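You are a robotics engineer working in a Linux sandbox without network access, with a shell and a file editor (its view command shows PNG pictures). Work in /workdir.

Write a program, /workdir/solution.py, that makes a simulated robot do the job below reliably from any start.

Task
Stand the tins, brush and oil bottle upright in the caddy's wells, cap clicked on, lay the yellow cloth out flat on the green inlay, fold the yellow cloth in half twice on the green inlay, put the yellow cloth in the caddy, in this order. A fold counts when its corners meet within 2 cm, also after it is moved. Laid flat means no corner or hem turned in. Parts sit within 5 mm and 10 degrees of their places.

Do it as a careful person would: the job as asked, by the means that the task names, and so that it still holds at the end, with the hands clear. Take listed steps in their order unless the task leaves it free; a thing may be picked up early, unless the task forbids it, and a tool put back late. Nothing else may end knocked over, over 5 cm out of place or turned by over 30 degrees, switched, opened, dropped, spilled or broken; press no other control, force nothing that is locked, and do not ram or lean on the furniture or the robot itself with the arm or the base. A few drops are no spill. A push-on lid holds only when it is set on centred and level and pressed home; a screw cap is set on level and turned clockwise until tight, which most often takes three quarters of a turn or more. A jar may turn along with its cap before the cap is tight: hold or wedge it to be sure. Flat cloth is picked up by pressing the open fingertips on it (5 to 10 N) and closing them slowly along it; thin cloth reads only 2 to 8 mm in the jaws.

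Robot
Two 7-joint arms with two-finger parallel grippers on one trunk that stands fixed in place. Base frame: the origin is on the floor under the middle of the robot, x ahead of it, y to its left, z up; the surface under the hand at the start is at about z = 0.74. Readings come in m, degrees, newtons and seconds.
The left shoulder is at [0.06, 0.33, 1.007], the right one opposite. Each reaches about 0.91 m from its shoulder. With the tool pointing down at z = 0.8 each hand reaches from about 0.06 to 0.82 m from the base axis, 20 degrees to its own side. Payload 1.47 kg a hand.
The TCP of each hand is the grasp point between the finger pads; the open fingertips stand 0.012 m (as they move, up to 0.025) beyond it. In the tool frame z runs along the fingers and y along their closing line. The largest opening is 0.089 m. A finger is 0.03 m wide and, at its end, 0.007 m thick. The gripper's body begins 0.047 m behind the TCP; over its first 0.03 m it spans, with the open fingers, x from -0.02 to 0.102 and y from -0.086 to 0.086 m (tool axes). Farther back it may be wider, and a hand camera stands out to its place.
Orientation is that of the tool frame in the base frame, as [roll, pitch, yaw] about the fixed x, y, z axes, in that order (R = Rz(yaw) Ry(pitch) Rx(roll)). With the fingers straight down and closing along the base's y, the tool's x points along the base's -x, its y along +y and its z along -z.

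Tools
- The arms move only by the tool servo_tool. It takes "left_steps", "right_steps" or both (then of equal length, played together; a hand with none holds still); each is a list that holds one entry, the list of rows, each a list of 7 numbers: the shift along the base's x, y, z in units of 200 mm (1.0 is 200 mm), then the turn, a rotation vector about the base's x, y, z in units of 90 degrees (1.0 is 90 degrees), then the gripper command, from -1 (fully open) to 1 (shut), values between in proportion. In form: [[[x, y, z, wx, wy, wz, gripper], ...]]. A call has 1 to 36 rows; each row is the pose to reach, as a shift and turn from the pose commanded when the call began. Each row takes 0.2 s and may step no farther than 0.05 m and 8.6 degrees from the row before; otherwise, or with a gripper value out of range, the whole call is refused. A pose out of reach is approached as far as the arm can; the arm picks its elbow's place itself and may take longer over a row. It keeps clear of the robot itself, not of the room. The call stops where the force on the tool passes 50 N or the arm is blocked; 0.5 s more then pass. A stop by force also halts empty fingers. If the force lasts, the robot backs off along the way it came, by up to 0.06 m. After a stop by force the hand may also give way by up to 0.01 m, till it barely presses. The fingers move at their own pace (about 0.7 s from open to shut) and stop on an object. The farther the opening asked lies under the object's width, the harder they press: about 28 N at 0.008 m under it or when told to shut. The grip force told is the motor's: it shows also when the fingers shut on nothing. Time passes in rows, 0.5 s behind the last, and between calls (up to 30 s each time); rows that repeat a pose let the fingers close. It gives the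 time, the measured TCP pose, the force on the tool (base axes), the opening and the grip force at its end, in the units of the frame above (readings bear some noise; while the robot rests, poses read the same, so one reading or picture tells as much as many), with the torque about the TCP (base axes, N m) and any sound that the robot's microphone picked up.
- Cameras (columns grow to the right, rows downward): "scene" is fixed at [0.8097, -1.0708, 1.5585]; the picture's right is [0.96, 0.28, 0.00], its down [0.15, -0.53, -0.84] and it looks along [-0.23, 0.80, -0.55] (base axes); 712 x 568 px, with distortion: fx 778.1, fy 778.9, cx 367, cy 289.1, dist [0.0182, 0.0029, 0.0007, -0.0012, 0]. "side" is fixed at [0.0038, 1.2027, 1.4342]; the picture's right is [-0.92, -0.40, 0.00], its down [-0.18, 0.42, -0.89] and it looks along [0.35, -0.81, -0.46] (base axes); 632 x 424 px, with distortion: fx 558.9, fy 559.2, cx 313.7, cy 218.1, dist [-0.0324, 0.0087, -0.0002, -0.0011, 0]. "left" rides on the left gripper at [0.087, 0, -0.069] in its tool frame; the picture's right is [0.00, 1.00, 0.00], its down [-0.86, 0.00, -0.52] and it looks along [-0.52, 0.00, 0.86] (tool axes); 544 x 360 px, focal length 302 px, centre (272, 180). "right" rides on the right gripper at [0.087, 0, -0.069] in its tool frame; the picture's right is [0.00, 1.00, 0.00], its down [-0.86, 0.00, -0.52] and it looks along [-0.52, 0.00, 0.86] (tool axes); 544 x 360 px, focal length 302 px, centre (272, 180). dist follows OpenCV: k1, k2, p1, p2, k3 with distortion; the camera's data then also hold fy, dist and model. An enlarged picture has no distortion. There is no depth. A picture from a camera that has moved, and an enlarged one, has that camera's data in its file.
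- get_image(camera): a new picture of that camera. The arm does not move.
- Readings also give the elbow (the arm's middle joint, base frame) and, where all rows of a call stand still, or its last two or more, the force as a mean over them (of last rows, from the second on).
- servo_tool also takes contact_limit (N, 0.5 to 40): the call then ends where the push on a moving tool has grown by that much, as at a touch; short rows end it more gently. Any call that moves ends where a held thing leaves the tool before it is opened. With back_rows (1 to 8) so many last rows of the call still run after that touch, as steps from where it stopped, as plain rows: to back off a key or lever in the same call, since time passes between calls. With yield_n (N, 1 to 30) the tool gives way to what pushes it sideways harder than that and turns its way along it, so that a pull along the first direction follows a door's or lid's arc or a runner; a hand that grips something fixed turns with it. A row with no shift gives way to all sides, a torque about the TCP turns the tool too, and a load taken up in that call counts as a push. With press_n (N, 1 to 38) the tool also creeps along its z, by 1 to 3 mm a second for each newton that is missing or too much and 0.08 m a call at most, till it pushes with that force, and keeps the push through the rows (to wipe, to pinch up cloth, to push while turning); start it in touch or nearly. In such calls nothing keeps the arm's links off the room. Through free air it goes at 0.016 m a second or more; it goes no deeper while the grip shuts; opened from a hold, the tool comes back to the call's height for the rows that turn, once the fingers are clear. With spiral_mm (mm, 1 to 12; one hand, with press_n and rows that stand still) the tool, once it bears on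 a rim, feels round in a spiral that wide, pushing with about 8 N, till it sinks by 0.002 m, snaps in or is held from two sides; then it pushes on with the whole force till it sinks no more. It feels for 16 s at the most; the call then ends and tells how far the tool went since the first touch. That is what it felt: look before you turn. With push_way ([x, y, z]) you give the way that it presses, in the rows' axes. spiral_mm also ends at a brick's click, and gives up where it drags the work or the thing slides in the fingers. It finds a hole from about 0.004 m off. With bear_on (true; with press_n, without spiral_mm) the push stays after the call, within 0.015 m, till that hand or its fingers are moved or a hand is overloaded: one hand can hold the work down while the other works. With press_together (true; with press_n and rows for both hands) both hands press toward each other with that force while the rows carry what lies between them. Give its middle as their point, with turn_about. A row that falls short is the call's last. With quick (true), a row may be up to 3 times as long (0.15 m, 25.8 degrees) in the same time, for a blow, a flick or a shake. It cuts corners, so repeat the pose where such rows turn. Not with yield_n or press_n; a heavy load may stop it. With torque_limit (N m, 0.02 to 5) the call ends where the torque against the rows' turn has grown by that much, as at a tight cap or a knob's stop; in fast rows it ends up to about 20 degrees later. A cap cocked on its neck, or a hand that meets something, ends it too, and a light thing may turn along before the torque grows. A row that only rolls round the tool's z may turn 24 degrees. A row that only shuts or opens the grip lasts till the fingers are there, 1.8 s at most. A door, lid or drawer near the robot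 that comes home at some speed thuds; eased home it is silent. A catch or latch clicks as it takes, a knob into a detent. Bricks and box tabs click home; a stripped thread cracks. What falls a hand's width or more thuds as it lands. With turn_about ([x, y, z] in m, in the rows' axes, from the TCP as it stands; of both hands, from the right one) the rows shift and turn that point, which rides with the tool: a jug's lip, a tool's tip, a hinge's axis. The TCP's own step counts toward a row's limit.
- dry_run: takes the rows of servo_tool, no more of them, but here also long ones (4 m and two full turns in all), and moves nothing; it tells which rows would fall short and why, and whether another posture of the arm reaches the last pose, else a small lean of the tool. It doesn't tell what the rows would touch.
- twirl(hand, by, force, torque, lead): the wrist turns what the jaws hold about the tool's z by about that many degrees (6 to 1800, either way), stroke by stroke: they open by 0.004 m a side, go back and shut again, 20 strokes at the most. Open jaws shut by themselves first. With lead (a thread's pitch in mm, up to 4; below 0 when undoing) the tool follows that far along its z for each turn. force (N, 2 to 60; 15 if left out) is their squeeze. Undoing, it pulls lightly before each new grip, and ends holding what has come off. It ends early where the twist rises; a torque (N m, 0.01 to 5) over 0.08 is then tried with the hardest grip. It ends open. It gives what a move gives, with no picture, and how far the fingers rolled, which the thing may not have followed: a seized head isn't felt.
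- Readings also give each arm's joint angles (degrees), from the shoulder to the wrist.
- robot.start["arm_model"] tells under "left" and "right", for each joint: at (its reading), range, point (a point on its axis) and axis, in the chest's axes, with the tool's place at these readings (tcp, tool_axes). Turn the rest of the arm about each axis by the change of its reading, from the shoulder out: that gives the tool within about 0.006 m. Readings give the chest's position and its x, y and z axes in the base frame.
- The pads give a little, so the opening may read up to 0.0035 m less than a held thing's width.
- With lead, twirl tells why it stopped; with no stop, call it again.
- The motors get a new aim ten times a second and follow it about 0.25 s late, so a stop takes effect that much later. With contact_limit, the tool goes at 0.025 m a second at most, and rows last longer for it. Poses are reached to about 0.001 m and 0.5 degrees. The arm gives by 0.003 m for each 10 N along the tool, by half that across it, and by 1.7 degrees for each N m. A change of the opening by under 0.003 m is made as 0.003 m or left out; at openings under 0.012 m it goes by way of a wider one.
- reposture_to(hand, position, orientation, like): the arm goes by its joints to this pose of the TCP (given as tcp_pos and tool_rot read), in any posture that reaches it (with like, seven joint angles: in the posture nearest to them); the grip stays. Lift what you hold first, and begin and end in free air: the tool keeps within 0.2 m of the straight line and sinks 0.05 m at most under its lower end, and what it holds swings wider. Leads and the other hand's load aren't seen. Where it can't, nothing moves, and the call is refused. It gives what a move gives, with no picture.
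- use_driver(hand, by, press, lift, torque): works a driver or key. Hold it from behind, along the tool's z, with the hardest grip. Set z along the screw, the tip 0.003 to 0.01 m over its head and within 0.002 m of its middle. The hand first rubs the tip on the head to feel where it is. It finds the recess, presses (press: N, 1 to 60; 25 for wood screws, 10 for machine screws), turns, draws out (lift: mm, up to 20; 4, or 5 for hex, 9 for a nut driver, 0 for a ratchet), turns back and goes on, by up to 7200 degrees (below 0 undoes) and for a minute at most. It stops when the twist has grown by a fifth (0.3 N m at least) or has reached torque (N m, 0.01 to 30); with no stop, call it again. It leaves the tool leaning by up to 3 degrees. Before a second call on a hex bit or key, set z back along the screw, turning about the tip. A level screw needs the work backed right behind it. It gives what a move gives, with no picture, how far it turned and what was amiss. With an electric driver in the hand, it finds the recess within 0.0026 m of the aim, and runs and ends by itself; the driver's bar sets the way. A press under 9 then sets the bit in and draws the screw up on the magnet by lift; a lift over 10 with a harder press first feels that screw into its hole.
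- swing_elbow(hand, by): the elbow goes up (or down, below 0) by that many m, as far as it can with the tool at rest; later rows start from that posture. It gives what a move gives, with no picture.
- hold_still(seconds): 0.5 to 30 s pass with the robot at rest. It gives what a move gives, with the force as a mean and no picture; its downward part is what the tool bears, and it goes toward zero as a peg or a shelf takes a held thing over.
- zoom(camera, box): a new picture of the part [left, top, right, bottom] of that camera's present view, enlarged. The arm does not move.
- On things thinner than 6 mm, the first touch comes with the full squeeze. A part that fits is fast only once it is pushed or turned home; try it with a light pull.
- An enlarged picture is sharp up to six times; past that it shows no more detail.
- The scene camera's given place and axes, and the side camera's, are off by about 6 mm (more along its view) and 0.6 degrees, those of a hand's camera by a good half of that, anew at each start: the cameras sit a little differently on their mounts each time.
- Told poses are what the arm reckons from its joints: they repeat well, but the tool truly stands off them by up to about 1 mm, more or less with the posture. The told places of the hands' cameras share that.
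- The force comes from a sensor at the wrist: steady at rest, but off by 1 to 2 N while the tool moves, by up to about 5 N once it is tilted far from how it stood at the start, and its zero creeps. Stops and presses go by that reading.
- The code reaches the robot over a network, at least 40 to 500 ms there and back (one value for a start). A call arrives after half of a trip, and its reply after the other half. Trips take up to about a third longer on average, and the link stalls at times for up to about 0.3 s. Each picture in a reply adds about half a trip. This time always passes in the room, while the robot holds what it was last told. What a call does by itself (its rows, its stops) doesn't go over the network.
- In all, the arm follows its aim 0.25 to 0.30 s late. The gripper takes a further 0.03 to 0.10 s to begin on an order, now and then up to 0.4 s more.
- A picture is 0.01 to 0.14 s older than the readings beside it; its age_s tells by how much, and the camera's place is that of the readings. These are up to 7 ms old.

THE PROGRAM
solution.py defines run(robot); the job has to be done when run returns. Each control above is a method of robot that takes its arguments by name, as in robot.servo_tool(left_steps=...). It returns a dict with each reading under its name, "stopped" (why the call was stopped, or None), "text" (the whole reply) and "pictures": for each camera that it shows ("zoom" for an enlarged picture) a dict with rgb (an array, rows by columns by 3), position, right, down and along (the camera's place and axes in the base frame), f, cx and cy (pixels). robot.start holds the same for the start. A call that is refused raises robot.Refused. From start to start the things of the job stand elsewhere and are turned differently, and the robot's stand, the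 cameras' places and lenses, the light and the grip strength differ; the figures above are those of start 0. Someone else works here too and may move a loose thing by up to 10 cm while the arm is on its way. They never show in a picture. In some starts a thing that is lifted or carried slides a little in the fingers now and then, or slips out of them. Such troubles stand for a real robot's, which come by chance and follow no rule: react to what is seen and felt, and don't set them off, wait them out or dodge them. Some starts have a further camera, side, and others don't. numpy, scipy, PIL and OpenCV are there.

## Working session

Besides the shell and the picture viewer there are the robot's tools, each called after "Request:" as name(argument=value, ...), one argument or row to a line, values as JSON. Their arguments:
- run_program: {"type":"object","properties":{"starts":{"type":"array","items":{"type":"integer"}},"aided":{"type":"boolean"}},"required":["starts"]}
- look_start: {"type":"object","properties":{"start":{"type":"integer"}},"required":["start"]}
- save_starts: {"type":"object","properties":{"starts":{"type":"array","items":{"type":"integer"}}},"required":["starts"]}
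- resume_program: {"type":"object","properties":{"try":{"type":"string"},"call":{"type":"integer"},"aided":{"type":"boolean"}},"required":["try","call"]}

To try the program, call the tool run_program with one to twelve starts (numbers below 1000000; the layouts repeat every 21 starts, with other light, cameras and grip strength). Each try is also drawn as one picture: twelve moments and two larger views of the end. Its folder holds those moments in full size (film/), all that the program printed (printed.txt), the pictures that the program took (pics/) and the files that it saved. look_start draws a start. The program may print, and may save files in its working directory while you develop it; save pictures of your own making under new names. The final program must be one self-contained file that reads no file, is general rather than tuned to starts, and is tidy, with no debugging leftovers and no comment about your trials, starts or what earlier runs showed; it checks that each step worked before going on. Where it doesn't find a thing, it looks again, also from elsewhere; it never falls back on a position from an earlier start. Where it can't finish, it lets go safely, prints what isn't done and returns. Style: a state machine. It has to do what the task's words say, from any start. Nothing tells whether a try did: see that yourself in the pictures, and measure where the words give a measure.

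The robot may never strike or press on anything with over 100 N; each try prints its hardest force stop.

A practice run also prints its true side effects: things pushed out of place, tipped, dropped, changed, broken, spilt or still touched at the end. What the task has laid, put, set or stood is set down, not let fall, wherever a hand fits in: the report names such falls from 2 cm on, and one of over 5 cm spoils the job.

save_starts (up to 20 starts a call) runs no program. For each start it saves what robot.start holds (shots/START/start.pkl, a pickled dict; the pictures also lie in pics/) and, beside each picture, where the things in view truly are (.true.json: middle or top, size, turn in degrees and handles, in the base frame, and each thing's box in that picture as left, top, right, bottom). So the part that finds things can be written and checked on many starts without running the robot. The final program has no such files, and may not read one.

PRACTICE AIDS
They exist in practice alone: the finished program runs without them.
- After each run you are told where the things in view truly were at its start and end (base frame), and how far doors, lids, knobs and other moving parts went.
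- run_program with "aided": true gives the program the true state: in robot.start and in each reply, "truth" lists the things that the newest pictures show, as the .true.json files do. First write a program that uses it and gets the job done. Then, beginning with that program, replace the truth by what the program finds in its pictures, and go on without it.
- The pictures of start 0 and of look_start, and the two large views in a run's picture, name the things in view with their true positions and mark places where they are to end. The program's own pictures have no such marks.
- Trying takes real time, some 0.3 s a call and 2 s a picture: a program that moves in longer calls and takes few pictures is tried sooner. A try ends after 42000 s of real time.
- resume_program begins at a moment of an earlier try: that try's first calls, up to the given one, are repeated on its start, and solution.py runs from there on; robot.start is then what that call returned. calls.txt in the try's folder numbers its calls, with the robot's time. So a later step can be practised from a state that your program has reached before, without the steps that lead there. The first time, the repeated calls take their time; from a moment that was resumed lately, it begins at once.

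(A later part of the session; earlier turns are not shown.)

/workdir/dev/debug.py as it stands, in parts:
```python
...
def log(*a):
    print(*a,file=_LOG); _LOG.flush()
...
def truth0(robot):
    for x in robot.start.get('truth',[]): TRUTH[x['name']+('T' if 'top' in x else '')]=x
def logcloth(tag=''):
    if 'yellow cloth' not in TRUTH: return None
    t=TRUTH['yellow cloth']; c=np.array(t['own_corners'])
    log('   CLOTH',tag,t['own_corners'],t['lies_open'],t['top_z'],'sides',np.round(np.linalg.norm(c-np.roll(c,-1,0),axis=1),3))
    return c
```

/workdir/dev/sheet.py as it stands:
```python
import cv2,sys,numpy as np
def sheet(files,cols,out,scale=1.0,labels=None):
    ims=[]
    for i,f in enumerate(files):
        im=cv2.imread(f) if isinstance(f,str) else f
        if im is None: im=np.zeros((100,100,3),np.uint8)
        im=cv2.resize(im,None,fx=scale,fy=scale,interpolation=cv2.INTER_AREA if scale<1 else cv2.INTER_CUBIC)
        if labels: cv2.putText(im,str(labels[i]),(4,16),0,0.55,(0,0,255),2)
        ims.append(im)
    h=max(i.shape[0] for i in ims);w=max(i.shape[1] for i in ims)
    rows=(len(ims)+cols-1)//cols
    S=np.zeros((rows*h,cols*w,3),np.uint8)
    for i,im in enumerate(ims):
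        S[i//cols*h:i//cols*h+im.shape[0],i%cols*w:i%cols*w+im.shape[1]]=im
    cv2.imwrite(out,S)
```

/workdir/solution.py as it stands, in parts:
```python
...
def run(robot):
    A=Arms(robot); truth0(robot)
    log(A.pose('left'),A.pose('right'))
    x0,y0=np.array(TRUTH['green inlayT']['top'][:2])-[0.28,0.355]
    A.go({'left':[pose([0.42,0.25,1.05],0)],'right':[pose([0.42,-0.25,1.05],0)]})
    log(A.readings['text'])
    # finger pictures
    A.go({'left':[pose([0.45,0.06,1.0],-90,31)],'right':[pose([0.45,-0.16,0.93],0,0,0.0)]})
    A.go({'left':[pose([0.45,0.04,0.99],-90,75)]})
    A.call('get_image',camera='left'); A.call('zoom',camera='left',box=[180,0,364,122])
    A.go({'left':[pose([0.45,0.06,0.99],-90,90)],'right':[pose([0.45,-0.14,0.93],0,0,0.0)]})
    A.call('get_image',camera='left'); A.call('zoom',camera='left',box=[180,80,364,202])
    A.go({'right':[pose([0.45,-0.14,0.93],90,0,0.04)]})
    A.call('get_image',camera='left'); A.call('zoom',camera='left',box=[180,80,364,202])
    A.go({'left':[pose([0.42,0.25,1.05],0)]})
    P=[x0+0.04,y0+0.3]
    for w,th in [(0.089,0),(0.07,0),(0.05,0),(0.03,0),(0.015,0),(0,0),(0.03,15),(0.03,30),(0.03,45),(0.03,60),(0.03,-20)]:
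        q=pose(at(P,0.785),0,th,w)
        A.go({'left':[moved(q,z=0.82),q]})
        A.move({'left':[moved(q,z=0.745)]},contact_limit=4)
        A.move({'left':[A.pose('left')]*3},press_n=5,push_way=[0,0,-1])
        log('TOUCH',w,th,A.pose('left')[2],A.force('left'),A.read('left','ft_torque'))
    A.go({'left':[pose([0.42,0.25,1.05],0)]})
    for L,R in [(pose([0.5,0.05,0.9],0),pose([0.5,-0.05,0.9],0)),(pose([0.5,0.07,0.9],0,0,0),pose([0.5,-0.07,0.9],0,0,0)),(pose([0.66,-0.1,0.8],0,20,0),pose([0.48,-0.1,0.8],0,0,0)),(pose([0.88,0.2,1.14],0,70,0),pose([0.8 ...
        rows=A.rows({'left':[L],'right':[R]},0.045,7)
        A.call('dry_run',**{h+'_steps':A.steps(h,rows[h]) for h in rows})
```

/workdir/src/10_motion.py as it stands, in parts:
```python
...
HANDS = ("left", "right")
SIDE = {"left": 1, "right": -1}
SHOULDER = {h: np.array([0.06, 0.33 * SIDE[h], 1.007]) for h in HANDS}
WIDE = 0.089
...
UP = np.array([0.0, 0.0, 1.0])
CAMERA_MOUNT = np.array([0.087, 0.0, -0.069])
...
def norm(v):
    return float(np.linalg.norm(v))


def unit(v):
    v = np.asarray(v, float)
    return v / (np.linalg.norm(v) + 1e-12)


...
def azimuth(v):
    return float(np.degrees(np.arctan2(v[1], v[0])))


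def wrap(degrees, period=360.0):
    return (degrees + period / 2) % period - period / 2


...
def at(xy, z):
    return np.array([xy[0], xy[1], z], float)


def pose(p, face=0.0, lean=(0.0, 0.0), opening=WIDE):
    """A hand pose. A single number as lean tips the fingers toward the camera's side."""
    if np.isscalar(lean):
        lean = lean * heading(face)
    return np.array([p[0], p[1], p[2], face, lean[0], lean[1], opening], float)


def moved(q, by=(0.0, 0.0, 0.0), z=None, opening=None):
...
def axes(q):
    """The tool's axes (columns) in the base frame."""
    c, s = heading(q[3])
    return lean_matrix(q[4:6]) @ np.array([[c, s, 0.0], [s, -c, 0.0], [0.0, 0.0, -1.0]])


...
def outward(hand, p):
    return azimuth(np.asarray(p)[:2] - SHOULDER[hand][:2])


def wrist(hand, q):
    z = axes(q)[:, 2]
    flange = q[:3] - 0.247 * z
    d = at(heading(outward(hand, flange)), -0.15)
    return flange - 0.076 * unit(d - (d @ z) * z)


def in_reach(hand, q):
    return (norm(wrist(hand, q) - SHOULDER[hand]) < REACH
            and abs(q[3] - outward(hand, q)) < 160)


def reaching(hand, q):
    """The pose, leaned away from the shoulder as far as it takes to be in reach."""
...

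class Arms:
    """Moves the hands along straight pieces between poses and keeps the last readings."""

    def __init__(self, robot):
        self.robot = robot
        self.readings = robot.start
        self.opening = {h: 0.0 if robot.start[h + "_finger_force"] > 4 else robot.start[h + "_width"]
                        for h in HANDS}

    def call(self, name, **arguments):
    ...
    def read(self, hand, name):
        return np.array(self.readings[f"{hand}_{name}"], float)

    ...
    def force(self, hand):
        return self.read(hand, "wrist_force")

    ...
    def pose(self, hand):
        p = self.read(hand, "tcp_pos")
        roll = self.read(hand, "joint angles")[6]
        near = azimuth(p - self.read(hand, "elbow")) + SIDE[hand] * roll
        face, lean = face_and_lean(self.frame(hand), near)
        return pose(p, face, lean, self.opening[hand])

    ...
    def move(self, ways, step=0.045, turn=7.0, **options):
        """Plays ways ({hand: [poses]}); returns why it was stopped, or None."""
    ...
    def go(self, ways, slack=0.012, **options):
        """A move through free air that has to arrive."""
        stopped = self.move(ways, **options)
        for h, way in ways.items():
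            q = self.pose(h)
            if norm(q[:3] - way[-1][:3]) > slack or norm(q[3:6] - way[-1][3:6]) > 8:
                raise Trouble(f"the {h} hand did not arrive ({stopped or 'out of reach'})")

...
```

```bash
cd /workdir; d=$(ls -d runs/*/ | tail -1); ls $d $d/pics | tr '\n' ' '; grep -v servo_tool $d/log.txt | cut -c1-450; python3 -c "
import sys,glob; sys.path.insert(0,'dev')
from sheet import *
f=sorted(x for x in glob.glob('$d/pics/*.png') if '000_' not in x)
sheet(f[2:],2,'dev/a.png',1.0)
"
```

```text
runs/006_start0/: calls.txt film film.png log.txt pics printed.txt solution.py  runs/006_start0//pics: 000_left.json 000_left.png 000_right.json 000_right.png 000_scene.json 000_scene.png 000_side.json 000_side.png 007_left.json 007_left.png 008_zoom.json 008_zoom.png 010_left.json 010_left.png 011_zoom.json 011_zoom.png 014_left.json 014_left.png 015_zoom.json 015_zoom.png [ 3.87700000e-01  5.41000000e-02  1.06230000e+00 -1.79900087e+02
 -1.00174279e-01  9.98253658e-02  8.87000000e-02] [ 4.75000000e-01 -2.51300000e-01  1.00420000e+00  1.79900000e+02
  1.74532836e-04  9.99998476e-02  8.87000000e-02]
time_s: 6.7
left_tcp_pos: [0.4202, 0.2496, 1.0506]
left_tool_rot: [179.9, 0.2, 0.3]
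left_wrist_force: [0.2, 0.1, 0.2]
left_ft_torque: [0.0, 0.02, -0.01]
left_width: 0.0887
left_finger_force: 0.1
left_joint angles: [1.0, -21.6, 9.6, 124.2, 3.7, 77.3, 9.4]
left_elbow: [-0.0, 0.3221, 1.298]
right_tcp_pos: [0.4195, -0.2499, 1.0493]
right_tool_rot: [179.8, 0.2, 0.0]
right_wrist_force: [-0.4, 0.5, 0.0]
right_ft_torque: [-0.08, -0.07, -0.01]
right_width: 0.0887
right_finger_force: 0.1
right_joint angles: [57.1, -27.4, -35.6, 123.9, -15.9, 79.6, 27.7]
right_elbow: [0.0329, -0.4279, 1.287]
left joints allow a turn about the tool's z of: [260.0, -230.0]
right joints allow a turn about the tool's z of: [160.0, -260.0]
chest position: [-0.0, -0.0, 1.007]
chest axes: [[1.0, 0.0, 0.0], [0.0, 1.0, 0.0], [0.0, 0.0, 1.0]]
#5 get_image t=None real1 {'camera': 'left'}
#6 zoom t=None real1 {'camera': 'left', 'box': [180, 0, 364, 122]}
#8 get_image t=None real0 {'camera': 'left'}
#9 zoom t=None real1 {'camera': 'left', 'box': [180, 80, 364, 202]}
#11 get_image t=None real1 {'camera': 'left'}
#12 zoom t=None real0 {'camera': 'left', 'box': [180, 80, 364, 202]}
TOUCH 0.089 0 0.7519 [-1.4  1.4  4.6] [0.22 0.09 0.04]
TOUCH 0.07 0 0.758 [-1.4  0.9  5.1] [ 0.08  0.09 -0.01]
TOUCH 0.05 0 0.7626 [-1.6  0.7  5.3] [0.05 0.12 0.01]
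TOUCH 0.03 0 0.7647 [-1.9  1.   5.5] [-0.02  0.07  0.01]
TOUCH 0.015 0 0.765 [-1.9  0.8  5.2] [0.01 0.08 0.01]
TOUCH 0 0 0.7639 [-1.5  0.9  5.1] [-0.01  0.12 -0.01]
TOUCH 0.03 15 0.7674 [-2.5  1.5  5.7] [-0.05  0.02 -0.03]
TOUCH 0.03 30 0.7687 [-2.9  1.4  7.4] [ 0.03 -0.08  0.01]
TOUCH 0.03 45 0.7681 [-3.6  1.2  7.8] [-0.1  -0.18 -0.08]
TOUCH 0.03 60 0.765 [-3.8  2.7  6.9] [-0.04 -0.31 -0.1 ]
TOUCH 0.03 -20 0.7683 [-1.   0.5  6.3] [ 0.08  0.08 -0.01]
#49 dry_run t=None real0 every row is in reach
#50 dry_run t=None real0 every row is in reach
#51 dry_run t=None real0 every row is in reach
#52 dry_run t=None real1 every row is in reach
```

View /workdir/dev/a.png

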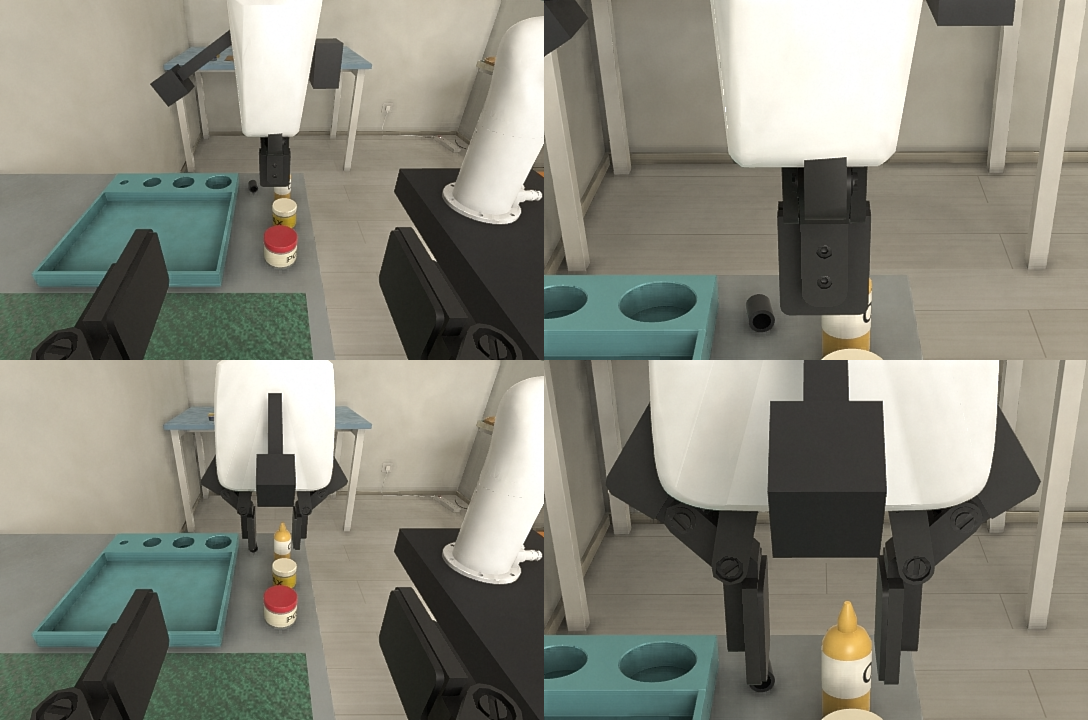

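```bash
cd /workdir; python3 - <<'E'
s=open('src/10_motion.py').read()
s=s.replace('''class Arms:''','''def tip_length(opening):
    """How far the fingertips stand beyond the TCP."""
    return 0.025 - 0.0131 * ((opening - 0.017) / 0.072) ** 2


def hand_spheres(q):
    """Centres and radii of spheres that cover the hand; the first six cover the fingers."""
    half, tip = q[6] / 2, tip_length(q[6])
    parts = [(x, s * (half + 0.005), tip - 0.007, 0.007) for x in (-0.009, 0, 0.009) for s in (-1, 1)]
    for s in (-1, 1):
        parts += [(0, s * (half + 0.007), tip - 0.026, 0.015), (0, s * (half + 0.016), tip - 0.05, 0.017),
                  (0, s * (half + 0.026), -0.062, 0.019), (0, s * 0.022, -0.075, 0.033),
                  (0, s * 0.015, -0.115, 0.04)]
    parts += [(0, 0, -z, 0.048) for z in (0.16, 0.2, 0.24, 0.28)]
    parts += [(*CAMERA_MOUNT, 0.021), (0.06, 0, -0.1, 0.014), (-0.05, 0, -0.115, 0.026)]
    parts = np.array(parts)
    return q[:3] + parts[:, :3] @ axes(q).T, parts[:, 3]


def arm_spheres(hand, q):
    """The hand and the forearm, with the elbow taken to be up."""
    centres, radii = hand_spheres(q)
    w = wrist(hand, q)
    span = min(norm(w - SHOULDER[hand]), 0.645)
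    along = unit(w - SHOULDER[hand])
    a = (span ** 2 + 0.298 ** 2 - 0.351 ** 2) / (2 * span)
    elbow = SHOULDER[hand] + a * along + np.sqrt(max(0.298 ** 2 - a ** 2, 0)) * unit(UP - along[2] * along)
    forearm = np.linspace(w, elbow, 8)
    return np.vstack([centres, forearm]), np.concatenate([radii, np.full(8, 0.055)])


def gap_between(a, b):
    distance = np.linalg.norm(a[0][:, None] - b[0][None], axis=2)
    return float((distance - a[1][:, None] - b[1][None]).min())


def arms_gap(left, right):
    return gap_between(arm_spheres("left", left), arm_spheres("right", right))


class Arms:''')
open('src/10_motion.py','w').write(s)
E
cat > src/20_camera.py <<'E'


# ----------------------------------------------------------------------------
# Pictures
# ----------------------------------------------------------------------------

class View:
    """A picture together with the place of its camera."""

    def __init__(self, picture, tool=None, correction=None):
        self.rgb = np.ascontiguousarray(picture["rgb"])
        self.position = np.array(picture["position"], float)
        self.axes = np.array([picture["right"], picture["down"], picture["along"]], float).T
        self.focal = np.array([picture["f"], picture.get("fy", picture["f"])], float)
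        self.centre = np.array([picture["cx"], picture["cy"]], float) - 0.5
        self.distortion = np.array(picture.get("dist", np.zeros(5)), float)
        self.tool = tool
        self.told = self.position, self.axes
        if correction is not None:
            self.correct(correction)

    def correct(self, correction):
        """Applies a shift and a turn, both in the camera's own axes, to its told place."""
        position, frame = self.told
        self.position = position + frame @ correction[:3]
        self.axes = frame @ Rotation.from_rotvec(correction[3:6]).as_matrix()

    def project(self, points):
        local = (np.asarray(points, float) - self.position) @ self.axes
        xy = local[..., :2] / np.maximum(local[..., 2:], 1e-4)
        if self.distortion.any():
            k1, k2, p1, p2, k3 = self.distortion
            x, y = np.clip(xy[..., 0], -1.2, 1.2), np.clip(xy[..., 1], -1.2, 1.2)
            r2 = x * x + y * y
            radial = 1 + r2 * (k1 + r2 * (k2 + r2 * k3))
            xy = np.stack([x * radial + 2 * p1 * x * y + p2 * (r2 + 2 * x * x),
                           y * radial + p1 * (r2 + 2 * y * y) + 2 * p2 * x * y], -1)
        return xy * self.focal + self.centre

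    def rays(self, pixels):
        xy = (np.asarray(pixels, float) - self.centre) / self.focal
        if self.distortion.any():
            xy = cv2.undistortPoints(xy.reshape(-1, 1, 2), np.eye(3), self.distortion).reshape(xy.shape)
        return np.concatenate([xy, np.ones_like(xy[..., :1])], -1) @ self.axes.T

    def on_level(self, pixels, z):
        """Where the pixels' rays meet the height z."""
        rays = self.rays(pixels)
        return self.position + rays * ((z - self.position[2]) / np.minimum(rays[..., 2:], -1e-3))

    def shows(self, points, margin=0):
        u = self.project(points)
        height, width = self.rgb.shape[:2]
        return ((u[..., 0] > margin) & (u[..., 0] < width - 1 - margin)
                & (u[..., 1] > margin) & (u[..., 1] < height - 1 - margin))

    def sample(self, image, points):
        u = self.project(points).astype(np.float32)
        if u.ndim == 2:
            return self.sample(image, np.asarray(points)[None])[0]
        return cv2.remap(image, u[..., 0], u[..., 1], cv2.INTER_LINEAR)

    def fingers(self):
        """The part of a hand camera's picture that its own fingers may hide."""
        mask = np.zeros(self.rgb.shape[:2], np.uint8)
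        if self.tool is not None:
            half, tip = self.tool[6] / 2, tip_length(self.tool[6])
            for s in (-1, 1):
                for ys, zs in (((half - 0.003, half + 0.014), (tip + 0.002, -0.03)),
                               ((half - 0.003, half + 0.035), (tip - 0.036, -0.055))):
                    box = np.array([(x, s * y, z) for x in (-0.018, 0.018) for y in ys for z in zs])
                    u = self.project(self.tool[:3] + box @ axes(self.tool).T)
                    cv2.fillConvexPoly(mask, cv2.convexHull(np.round(u).astype(np.int32)), 1)
        return mask > 0


class Plan:
    """A level grid on the table onto which pictures are laid; its rows run along x, its columns along y."""

    def __init__(self, low, high, cell):
        self.low, self.cell = np.array(low, float), cell
        self.shape = tuple(np.round((np.array(high) - self.low) / cell).astype(int))

    def points(self, z):
        i, j = np.indices(self.shape)
        return np.stack([self.low[0] + i * self.cell, self.low[1] + j * self.cell, np.full(self.shape, z)], -1)

    def place(self, index):
        return self.low + np.asarray(index, float) * self.cell

    def index(self, xy):
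        return (np.asarray(xy, float)[..., :2] - self.low) / self.cell

    def value(self, image, xy):
        index = np.moveaxis(np.atleast_2d(self.index(xy)), -1, 0)
        return ndimage.map_coordinates(np.asarray(image, np.float32), index, order=1)

    def lay(self, view, z):
        """The picture laid onto the height z, and where it is valid."""
        points = self.points(z)
        clear = view.sample((~view.fingers()).astype(np.float32), points) > 0.99
        return view.sample(view.rgb, points), clear


class Eyes:
    """Takes pictures, with each camera's mounting error taken out as far as it is known."""

    def __init__(self, arms):
        self.arms = arms
        self.correction = {}

    def view(self, camera, picture):
        tool = moved(self.arms.pose(camera), opening=self.arms.width(camera)) if camera in HANDS else None
        return View(picture, tool, self.correction.get(camera))

    def look(self, camera):
        return self.view(camera, self.arms.call("get_image", camera=camera)["pictures"][camera])

    def zoom(self, camera, whole, points):
        """An enlarged picture of the part of the view `whole` that holds the points."""
        height, width = whole.rgb.shape[:2]
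        u = whole.project(points)
        size = np.clip(max(np.ptp(u[:, 0]) / width, np.ptp(u[:, 1]) / height), 1 / 6, 1)
        half = size * np.array([width, height]) / 2
        middle = np.clip((u.min(0) + u.max(0)) / 2, half, np.array([width, height]) - half)
        box = [int(round(v)) for v in (*(middle - half), *(middle + half))]
        return self.view(camera, self.arms.call("zoom", camera=camera, box=box)["pictures"]["zoom"])


def viewing(target, distance, face=0.0, slant=0.0, opening=WIDE):
    """The hand pose whose camera looks at the target; with no slant it looks straight down,
    with a positive one it stands off to the camera's side of the hand."""
    q = pose((0, 0, 0), face, 31.1 - slant, opening)
    frame = axes(q)
    along = frame @ np.array([-0.517, 0.0, 0.856])
    q[:3] = np.asarray(target, float) - distance * along - frame @ CAMERA_MOUNT
    return q


def shares(rgb, blur=0.8):
    """Each colour's share of a pixel's brightness, and that brightness."""
    image = cv2.GaussianBlur(rgb.astype(np.float32), (0, 0), blur) if blur else rgb.astype(np.float32)
    total = image.sum(-1) + 6
    return image[..., 0] / total, image[..., 1] / total, image[..., 2] / total, total / 3


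def pieces(mask, least=1):
    """The connected pieces of a mask, largest first."""
    count, labels, stats, _ = cv2.connectedComponentsWithStats(mask.astype(np.uint8))
    order = sorted(range(1, count), key=lambda k: -stats[k, cv2.CC_STAT_AREA])
    return [labels == k for k in order[:12] if stats[k, cv2.CC_STAT_AREA] >= least]


def disc(radius):
    return cv2.getStructuringElement(cv2.MORPH_ELLIPSE, (2 * radius + 1, 2 * radius + 1))


def opened(mask, radius):
    return cv2.morphologyEx(mask.astype(np.uint8), cv2.MORPH_OPEN, disc(radius)) > 0


def closed(mask, radius):
    return cv2.morphologyEx(mask.astype(np.uint8), cv2.MORPH_CLOSE, disc(radius)) > 0


def outline(mask):
    """The outer border of a mask as (row, column) points."""
    borders, _ = cv2.findContours(mask.astype(np.uint8), cv2.RETR_EXTERNAL, cv2.CHAIN_APPROX_NONE)
    return max(borders, key=len)[:, 0, ::-1].astype(float)
E
cat > dev/cloth1.py <<'E'

TZ=0.74
def pinching(point, face, lean, opening, lift=0.0):
    q = pose((0, 0, 0), face, lean, opening)
    heel = -0.0147 * np.clip(lean / 8, -1, 1)
    q[:3] = at(point, TZ + lift) - axes(q) @ [heel, 0, tip_length(opening)]
    return q

class C1:
    def __init__(s,robot):
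        s.A=Arms(robot); s.E=Eyes(s.A); truth0(robot); s.k=0
        if 'green inlayT' not in TRUTH: s.E.look('scene')
        s.x0,s.y0=np.array(TRUTH['green inlayT']['top'][:2])-[0.28,0.355]
        s.yc=s.y0+0.19
        x0,y0=s.x0,s.y0
        # obstacles: t-shirt and caddy as spheres
        P=[(x0+0.186+dx,y0+0.51+dy,0.76,0.045) for dx in (-0.06,0,0.06) for dy in (-0.04,0.02,0.07)]
        P+=[(x0+0.115+dx,y0-0.02,0.756,0.011) for dx in np.arange(0,0.251,0.0125)]
        P=np.array(P); s.obst=(P[:,:3],P[:,3])
    def look(s,tag=''):
        A=s.A
        L=viewing([s.x0+0.15,s.yc,TZ],0.48); R=pose([0.42,s.y0-0.12,1.0],0,0)
        A.go({'left':[moved(A.pose('left'),z=max(0.9,A.pose('left')[2])),L],'right':[moved(A.pose('right'),z=max(0.9,A.pose('right')[2])),R]})
        v=s.E.look('left'); c=logcloth(tag)
        plan=Plan((s.x0-0.08,s.y0-0.12),(s.x0+0.5,s.y0+0.5),0.001)
        im,ok=plan.lay(v,TZ+0.002); r,g,b,i=shares(im)
        m=ndimage.binary_fill_holes(pieces(opened((r-b>0.25)&(r>g)&ok,2))[0])
        o=plan.place(outline(m))
        z=s.E.zoom('left',v,np.array([at(o.min(0)-0.015,TZ),at(o.max(0)+0.015,TZ)]))
        _pickle.dump((v.__dict__,z.__dict__,TRUTH['yellow cloth'],(s.x0,s.y0)),open(f'top{s.k:02d}.pkl','wb')); s.k+=1
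        return plan,m,o,c
    def options(s,h,point,way,w,turn=(0,15,-15,30,-30,45,-45,60,-60,90)):
        out=[]
        for d in turn:
            for flip in (90,-90):
                face=outward(h,point); face=face+wrap(way+d+flip-face)
                for lean in (0,10,-10,15,-15,20,25,30,35,40,45,50):
                    q=pinching(point,face,lean,w)
                    if not (in_reach(h,q) and in_reach(h,moved(q,(0,0,0.1)))) or abs(face-outward(h,q))>135: continue
                    if gap_between(hand_spheres(q),s.obst)<0.003: continue
                    out.append((abs(d)/30+abs(lean)/25+abs(face-outward(h,q))/300,q,arm_spheres(h,q)))
        return sorted(out,key=lambda o:o[0])[:40]
    def plan(s,G,w=0.03,**k):
        best=None
        for a,b in (G,G[::-1]):
            line=wrap(azimuth(a[0]-b[0])-90)
            if abs(line)>115: continue
            for cl,ql,sl in s.options('left',*a,w,**k):
                for cr,qr,sr in s.options('right',*b,w,**k):
                    c=cl+cr+abs(line)/60
                    if best and c>=best[0]: break
                    gap=gap_between(sl,sr)
                    if gap<0.012: continue
                    c+=max(0,0.05-gap)*20
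                    if not best or c<best[0]: best=(c,{'left':ql,'right':qr})
        return best
    def pinch(s,Q,press=7):
        A=s.A
        A.go({h:[moved(q,(0,0,0.13)),moved(q,(0,0,0.03)),moved(q,(0,0,0.008))] for h,q in Q.items()})
        A.move({h:[moved(A.pose(h),(0,0,0.0002*k),opening=q[6]*(1-k/4)) for k in (0,1,2,3,4,4)] for h,q in Q.items()},press_n=press,push_way=[0,0,-1])
    def lift_lay(s):
        A=s.A
        Q={h:A.pose(h) for h in HANDS}
        line=Q['left'][:2]-Q['right'][:2]; turn=-wrap(azimuth(line)-90); d=min(norm(line),0.40)
        def form(x,z,d):
            return {h:reaching(h,pose([x,s.yc+SIDE[h]*d/2,z],np.clip(Q[h][3]+turn,-125,125),0,0)) for h in HANDS}
        d=max(d-0.03,0.2)
        F=form(s.x0+0.2,1.08,d)
        A.go({h:[moved(Q[h],(0,0,0.10)),F[h]] for h in HANDS})
        log('widths',A.width('left'),A.width('right'))
        A.move({h:[moved(A.pose(h),(0,SIDE[h]*(0.48-d)/2,0))] for h in HANDS},contact_limit=3,step=0.02)
        tips={h:A.pose(h)[:3]+A.frame(h)[:,2]*0.02 for h in HANDS}
        d=norm(tips['left']-tips['right']); log('TAUT',d,A.force('left'),A.force('right'))
        s.E.look('scene'); logcloth('taut'); log(tips)
        d-=0.008
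        hang=0.385 if d<0.31 else 0.31
        def tipform(x,z,d):
            F=form(x,z,d)
            for h in HANDS:
                for _ in range(2):
                    tip=np.array([x,s.yc+SIDE[h]*d/2,z]); F[h][:3]=tip-axes(F[h])[:,2]*0.024; F[h]=reaching(h,F[h])
            return F
        xe=s.x0+0.025
        W=[tipform(xe+hang+0.03,TZ+hang+0.02,d)]*3+[tipform(xe+hang-0.04,TZ+hang-0.03,d)]+[tipform(xe+(hang-0.04)*a,TZ+0.008+(hang-0.04)*a,d) for a in (0.75,0.5,0.25,0.08)]+[tipform(xe,TZ+0.006,d)]
        A.go({h:[w[h] for w in W] for h in HANDS},step=0.04)
        s.E.look('scene'); logcloth('down')
        s.release()
    def release(s,hands=HANDS):
        A=s.A
        A.move({h:[moved(A.pose(h),(0,0,0.001),opening=0.015),moved(A.pose(h),(0,0,0.002),opening=0.03),moved(A.pose(h),(0,0,0.003),opening=0.03),moved(A.pose(h),(0,0,0.01),opening=0.03),moved(A.pose(h),(0,0,0.05),opening=0.03)] for h in hands})
    def flatten(s,rounds=5):
        for it in range(rounds+1):
            plan,m,o,c=s.look(f'round{it}')
            sides=np.linalg.norm(c-np.roll(c,-1,0),axis=1); area=m.sum()*1e-6
            log('AREA',area)
            short=[k for k in range(4) if k%2==0]
            if TRUTH['yellow cloth']['lies_open']>0.97 and abs((c[0]-c[1])[1])>0.2 and min(sides[0],sides[2])>0.265 and min(sides[1],sides[3])>0.365: return True
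            if it==rounds: return False
            mid=plan.place(np.argwhere(m).mean(0))
            def inward(p):
                idx=np.argwhere(m); xy=plan.place(idx); near=xy[np.linalg.norm(xy-p,axis=1)<0.03]
                return unit(near.mean(0)-p)
            hull=o[cv2.convexHull((o*1000).astype(np.float32),returnPoints=False)[:,0]]
            cand=[]
            for k in range(4):
                dist=np.linalg.norm(o-c[k,:2],axis=1); p=o[np.argmin(dist)]
                frac=(np.linalg.norm(plan.place(np.argwhere(m))-p,axis=1)<0.025).sum()*1e-6/(np.pi*0.025**2)
                if dist.min()<0.01 and frac<0.36: cand.append((k,p))
            log('visible',[k for k,p in cand])
            cand+=[(None,p) for p in hull[::2]]
            pairs=[]
            for (i,p),(j,q) in itertools.combinations(cand,2):
                sc=norm(p-q)*4+(i is not None)+(j is not None)
                if i is not None and j is not None: sc+=1+(2 if {i,j} in ({0,1},{2,3}) else 1 if (i-j)%2 else 0)-(p[0]+q[0])
                if norm(p-q)>0.13: pairs.append((sc,i,j,p,q))
            pairs.sort(key=lambda x:-x[0])
            for sc,i,j,p,q in pairs[:15]:
                G=[(x+inward(x)*(0.012 if k is not None else 0.012),azimuth(inward(x))) for k,x in ((i,p),(j,q))]
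                best=s.plan(G)
                if best: break
            log('PICK',i,j,p,q,best)
            s.pinch(best[1]); s.lift_lay()
E
cat > dev/e4.py <<'E'
def run(robot):
    s=C1(robot); A=s.A
    A.go({'left':[pose([0.42,0.25,1.05],0)],'right':[pose([0.42,-0.25,1.05],0)]})
    # brush out of the way
    b=TRUTH['dusting brush']; q=pinching(b['centre'][:2],b['yaw'],0,0.035,0.003)
    A.go({'right':[moved(q,(0,0,0.12)),q]}); A.move({'right':[moved(q,opening=0)]*3})
    q2=pinching([s.x0+0.22,s.y0-0.14],0,0,0,0.011)
    A.go({'right':[moved(q,(0,0,0.1),opening=0),moved(q2,(0,0,0.1)),q2,moved(q2,opening=0.035),moved(q2,(0,0,0.15),opening=0.035)]})
    try: print('flat',s.flatten(4),s.k)
    except Trouble as e: print(e)
    print(int(_time.time()-_T0))
E
cat src/10_motion.py src/20_camera.py dev/debug.py dev/cloth1.py dev/e4.py > solution.py
```

```text
(no output)
```

Request:
run_program(
  starts=[0,1,3,7,9,15],
  aided=true,
)

```text
start 0: the program ran to its end; ended at 109 s after 34 calls; force stops 0; side effects: polishing cloth is still touched; picture: runs/007_start0/film.png
truly, at the start (base frame, m): polish tin middle [0.441, -0.191, 0.762], turned -89.0 degrees; wax tin middle [0.433, -0.266, 0.762], turned 114.0 degrees; oil bottle middle [0.434, -0.341, 0.782], turned -84.0 degrees; dusting brush middle [0.481, -0.003, 0.748], turned 17.0 degrees; black bottle cap middle [0.492, -0.379, 0.749], turned 100.0 degrees; yellow cloth middle [0.631, 0.088, 0.763], its own corners [[0.568, 0.133, 0.741], [0.521, 0.071, 0.753], [0.729, 0.063, 0.744], [0.645, 0.188, 0.741]], 21% lying open; green inlay top [0.688, 0.227, 0.74], turned -90.0 degrees; caddy top [0.648, -0.238, 0.745], turned -90.0 degrees; caddy middle [0.648, -0.27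, 0.753], turned -90.0 degrees
truly, at the end (base frame, m): polish tin middle [0.442, -0.196, 0.762], turned -87.0 degrees; wax tin middle [0.433, -0.266, 0.762], turned 114.0 degrees; oil bottle middle [0.434, -0.341, 0.782], turned -84.0 degrees; dusting brush middle [0.624, -0.269, 0.753], turned 46.0 degrees; black bottle cap middle [0.492, -0.379, 0.749], turned 100.0 degrees; yellow cloth middle [0.508, 0.051, 0.754], its own corners [[0.444, 0.257, 0.741], [0.571, 0.157, 0.741], [0.469, -0.192, 0.746], [0.645, -0.039, 0.844]], 57% lying open; green inlay top [0.688, 0.227, 0.74], turned -90.0 degrees; caddy top [0.648, -0.238, 0.745], turned -90.0 degrees; blue t-shirt middle [0.595, 0.382, 0.762], its own corners (two of the hem, then the upper outer ends) [[0.544, 0.359, 0.743], [0.599, 0.388, 0.742], [0.627, 0.32, 0.741], [0.551, 0.497, 0.741]], the middle of its top edge [0.64, 0.417, 0.742], 22% lying open; caddy middle [0.648, -0.27, 0.753], turned -90.0 degrees
the left hand did not arrive (stopped in row 4 (left hand): the held thing left the tool; the commanded pose is now the measured one)
305

start 1: the program ran to its end; ended at 165 s after 54 calls; force stops 0; side effects: none; picture: runs/007_start1/film.png
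truly, at the start (base frame, m): polish tin middle [0.452, -0.123, 0.762], turned -169.0 degrees; wax tin middle [0.474, -0.237, 0.762], turned -139.0 degrees; oil bottle middle [0.457, -0.323, 0.782], turned -27.0 degrees; dusting brush middle [0.471, 0.048, 0.748], turned 33.0 degrees; black bottle cap middle [0.405, -0.233, 0.749], turned 4.0 degrees; yellow cloth middle [0.657, 0.104, 0.759], its own corners [[0.609, 0.146, 0.741], [0.543, 0.116, 0.759], [0.728, 0.013, 0.743], [0.719, 0.21, 0.745]], 24% lying open; green inlay top [0.688, 0.327, 0.74], turned -90.0 degrees; caddy top [0.648, -0.138, 0.745], turned -90.0 degrees; blue t-shirt middle [0.594, 0.482, 0.762], its own corners (two of the hem, then the upper outer ends) [[0.544, 0.459, 0.743], [0.599, 0.488, 0.742], [0.627, 0.42, 0.741], [0.551, 0.597, 0.741]], the middle of its top edge [0.64, 0.517, 0.742], 22% lying open; caddy middle [0.648, -0.17, 0.753], turned -90.0 degrees
truly, at the end (base frame, m): polish tin middle [0.452, -0.127, 0.762], turned -167.0 degrees; wax tin middle [0.474, -0.237, 0.762], turned -139.0 degrees; oil bottle middle [0.457, -0.323, 0.782], turned -27.0 degrees; dusting brush middle [0.626, -0.191, 0.753], turned 88.0 degrees; black bottle cap middle [0.405, -0.233, 0.749], turned 4.0 degrees; yellow cloth middle [0.61, -0.104, 0.763], its own corners [[0.711, -0.103, 0.746], [0.692, -0.113, 0.772], [0.524, -0.005, 0.741], [0.436, -0.105, 0.747]], 27% lying open; green inlay top [0.688, 0.327, 0.74], turned -90.0 degrees; caddy top [0.648, -0.138, 0.745], turned -90.0 degrees; caddy middle [0.648, -0.17, 0.753], turned -90.0 degrees
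flat False 5
508

start 3: the program ran to its end; ended at 40 s after 11 calls; force stops 0; side effects: polishing cloth is still touched; picture: runs/007_start3/film.png
truly, at the start (base frame, m): polish tin middle [0.477, -0.29, 0.762], turned -89.0 degrees; wax tin middle [0.443, -0.466, 0.762], turned 124.0 degrees; oil bottle middle [0.481, -0.375, 0.782], turned -159.0 degrees; dusting brush middle [0.534, -0.073, 0.748], turned 31.0 degrees; black bottle cap middle [0.414, -0.381, 0.749], turned 166.0 degrees; yellow cloth middle [0.641, 0.004, 0.762], its own corners [[0.575, 0.069, 0.741], [0.52, -0.007, 0.753], [0.699, -0.084, 0.741], [0.67, 0.06, 0.751]], 22% lying open; green inlay top [0.688, 0.177, 0.74], turned -90.0 degrees; caddy top [0.648, -0.288, 0.745], turned -90.0 degrees; caddy middle [0.648, -0.32, 0.753], turned -90.0 degrees
truly, at the end (base frame, m): polish tin middle [0.477, -0.29, 0.762], turned -89.0 degrees; wax tin middle [0.443, -0.466, 0.762], turned 124.0 degrees; oil bottle middle [0.481, -0.375, 0.782], turned -159.0 degrees; dusting brush middle [0.625, -0.319, 0.753], turned 78.0 degrees; black bottle cap middle [0.414, -0.381, 0.749], turned 166.0 degrees; yellow cloth middle [0.629, -0.034, 0.83], its own corners [[0.598, 0.116, 0.741], [0.552, 0.086, 0.747], [0.636, -0.104, 0.992], [0.644, -0.12, 0.801]], 18% lying open; green inlay top [0.688, 0.177, 0.74], turned -90.0 degrees; caddy top [0.648, -0.288, 0.745], turned -90.0 degrees; blue t-shirt middle [0.595, 0.332, 0.762], its own corners (two of the hem, then the upper outer ends) [[0.544, 0.309, 0.743], [0.599, 0.338, 0.742], [0.627, 0.27, 0.741], [0.551, 0.447, 0.741]], the middle of its top edge [0.64, 0.367, 0.742], 22% lying open; caddy middle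 [0.648, -0.32, 0.753], turned -90.0 degrees
the left hand did not arrive (stopped in row 12 (left hand): the held thing left the tool; the commanded pose is now the measured one)
91

start 7: the program ran to its end; ended at 53 s after 14 calls; force stops 1, the hardest at 50 N; side effects: polishing cloth is still touched; picture: runs/007_start7/film.png
truly, at the start (base frame, m): polish tin middle [0.439, -0.23, 0.762], turned -92.0 degrees; wax tin middle [0.479, -0.295, 0.762], turned -85.0 degrees; oil bottle middle [0.433, -0.451, 0.782], turned 28.0 degrees; dusting brush middle [0.497, -0.063, 0.748], turned -4.0 degrees; black bottle cap middle [0.446, -0.369, 0.749], turned 129.0 degrees; yellow cloth middle [0.687, -0.032, 0.758], its own corners [[0.623, 0.007, 0.741], [0.565, -0.059, 0.748], [0.799, -0.102, 0.741], [0.744, 0.098, 0.741]], 28% lying open; green inlay top [0.688, 0.177, 0.74], turned -90.0 degrees; caddy top [0.648, -0.288, 0.745], turned -90.0 degrees; blue t-shirt middle [0.595, 0.332, 0.762], its own corners (two of the hem, then the upper outer ends) [[0.544, 0.309, 0.743], [0.599, 0.338, 0.742], [0.627, 0.27, 0.741], [0.551, 0.447, 0.741]], the middle of its top edge [0.64, 0.367, 0.742], 22% lying open; caddy middle [0.648, -0.32, 0.753], turned -90.0 degrees
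truly, at the end (base frame, m): polish tin middle [0.431, -0.231, 0.762], turned -91.0 degrees; wax tin middle [0.479, -0.295, 0.762], turned -85.0 degrees; oil bottle middle [0.433, -0.451, 0.782], turned 28.0 degrees; dusting brush middle [0.625, -0.319, 0.753], turned -9.0 degrees; black bottle cap middle [0.446, -0.369, 0.749], turned 129.0 degrees; yellow cloth middle [0.507, 0.009, 0.757], its own corners [[0.646, -0.067, 0.741], [0.471, -0.231, 0.771], [0.658, 0.091, 0.744], [0.455, 0.243, 0.772]], 52% lying open; green inlay top [0.688, 0.177, 0.74], turned -90.0 degrees; caddy top [0.648, -0.288, 0.745], turned -90.0 degrees; blue t-shirt middle [0.595, 0.332, 0.762], its own corners (two of the hem, then the upper outer ends) [[0.544, 0.309, 0.743], [0.599, 0.338, 0.742], [0.627, 0.27, 0.741], [0.551, 0.447, 0.741]], the middle of its top edge [0.64, 0.367, 0.742], 22% lying open; caddy middle [0.648, -0.32, 0.753], turned -90.0 degrees; folded blue t-shirt middle [0.578, 0.648, 0.771], turned -89.0 degrees; folded blue t-shirt middle [0.588, 0.652, 0.75], turned -91.0 degrees
the left hand did not arrive (stopped in row 22 (right hand): the force on the tool passed its limit at 50 N (the readings are from after the stop); the commanded pose is now the measured one)
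147

start 9: the program ran to its end; ended at 55 s after 15 calls; force stops 1, the hardest at 70 N; side effects: polishing cloth is still touched; picture: runs/007_start9/film.png
truly, at the start (base frame, m): polish tin middle [0.358, -0.185, 0.762], turned -168.0 degrees; wax tin middle [0.33, -0.364, 0.762], turned 113.0 degrees; oil bottle middle [0.333, -0.301, 0.782], turned 73.0 degrees; dusting brush middle [0.463, -0.07, 0.748], turned 13.0 degrees; black bottle cap middle [0.326, -0.44, 0.749], turned 136.0 degrees; yellow cloth middle [0.486, 0.041, 0.757], its own corners [[0.405, 0.061, 0.741], [0.372, 0.008, 0.762], [0.581, -0.027, 0.741], [0.606, 0.154, 0.742]], 31% lying open; green inlay top [0.588, 0.227, 0.74], turned -90.0 degrees; caddy top [0.548, -0.238, 0.745], turned -90.0 degrees; caddy middle [0.548, -0.27, 0.753], turned -90.0 degrees
truly, at the end (base frame, m): polish tin middle [0.333, -0.184, 0.762], turned -166.0 degrees; wax tin middle [0.33, -0.364, 0.762], turned 113.0 degrees; oil bottle middle [0.333, -0.301, 0.782], turned 73.0 degrees; dusting brush middle [0.525, -0.271, 0.753], turned 80.0 degrees; black bottle cap middle [0.326, -0.44, 0.749], turned 136.0 degrees; yellow cloth middle [0.403, 0.064, 0.753], its own corners [[0.542, -0.014, 0.741], [0.362, -0.167, 0.792], [0.554, 0.135, 0.744], [0.344, 0.303, 0.75]], 53% lying open; green inlay top [0.588, 0.227, 0.74], turned -90.0 degrees; caddy top [0.548, -0.238, 0.745], turned -90.0 degrees; blue t-shirt middle [0.495, 0.382, 0.762], its own corners (two of the hem, then the upper outer ends) [[0.444, 0.359, 0.743], [0.499, 0.388, 0.742], [0.527, 0.32, 0.741], [0.451, 0.497, 0.741]], the middle of its top edge [0.54, 0.417, 0.742], 22% lying open; caddy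 middle [0.548, -0.27, 0.753], turned -90.0 degrees; folded blue t-shirt middle [0.478, 0.698, 0.771], turned -89.0 degrees; folded blue t-shirt middle [0.488, 0.702, 0.75], turned -91.0 degrees
the left hand did not arrive (stopped in row 22 (right hand): the force on the tool passed its limit at 70 N (the readings are from after the stop); the commanded pose is now the measured one)
134

start 15: the program ran to its end; ended at 90 s after 26 calls; force stops 1, the hardest at 60 N; side effects: polishing cloth is still touched; picture: runs/007_start15/film.png
truly, at the start (base frame, m): polish tin middle [0.492, -0.148, 0.762], turned 144.0 degrees; wax tin middle [0.476, -0.256, 0.762], turned 124.0 degrees; oil bottle middle [0.539, -0.287, 0.782], turned -90.0 degrees; dusting brush middle [0.614, -0.024, 0.748], turned -13.0 degrees; black bottle cap middle [0.487, -0.362, 0.749], turned -146.0 degrees; yellow cloth middle [0.659, 0.06, 0.761], its own corners [[0.604, 0.106, 0.741], [0.542, 0.06, 0.757], [0.719, -0.008, 0.741], [0.669, 0.098, 0.773]], 19% lying open; green inlay top [0.738, 0.277, 0.74], turned -90.0 degrees; caddy top [0.698, -0.188, 0.745], turned -90.0 degrees; caddy middle [0.698, -0.22, 0.753], turned -90.0 degrees
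truly, at the end (base frame, m): polish tin middle [0.475, -0.143, 0.762], turned 147.0 degrees; wax tin middle [0.476, -0.256, 0.762], turned 124.0 degrees; oil bottle middle [0.539, -0.287, 0.782], turned -90.0 degrees; dusting brush middle [0.676, -0.218, 0.753], turned 0.0 degrees; black bottle cap middle [0.487, -0.362, 0.749], turned -146.0 degrees; yellow cloth middle [0.638, 0.312, 0.755], its own corners [[0.718, 0.378, 0.765], [0.526, 0.348, 0.76], [0.699, 0.364, 0.741], [0.754, 0.231, 0.744]], 32% lying open; green inlay top [0.738, 0.277, 0.74], turned -90.0 degrees; caddy top [0.698, -0.188, 0.745], turned -90.0 degrees; blue t-shirt middle [0.643, 0.432, 0.761], its own corners (two of the hem, then the upper outer ends) [[0.592, 0.409, 0.743], [0.648, 0.438, 0.742], [0.676, 0.37, 0.741], [0.601, 0.547, 0.741]], the middle of its top edge [0.69, 0.467, 0.742], 22% lying open; caddy middle [0.698, -0.22, 0.753], turned -90.0 degrees; folded blue t-shirt middle [0.628, 0.748, 0.771], turned -89.0 degrees; folded blue t-shirt middle [0.638, 0.752, 0.75], turned -91.0 degrees
the right hand did not arrive (stopped in row 22 (right hand): the force on the tool passed its limit at 60 N (the readings are from after the stop); the commanded pose is now the measured one)
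260
```

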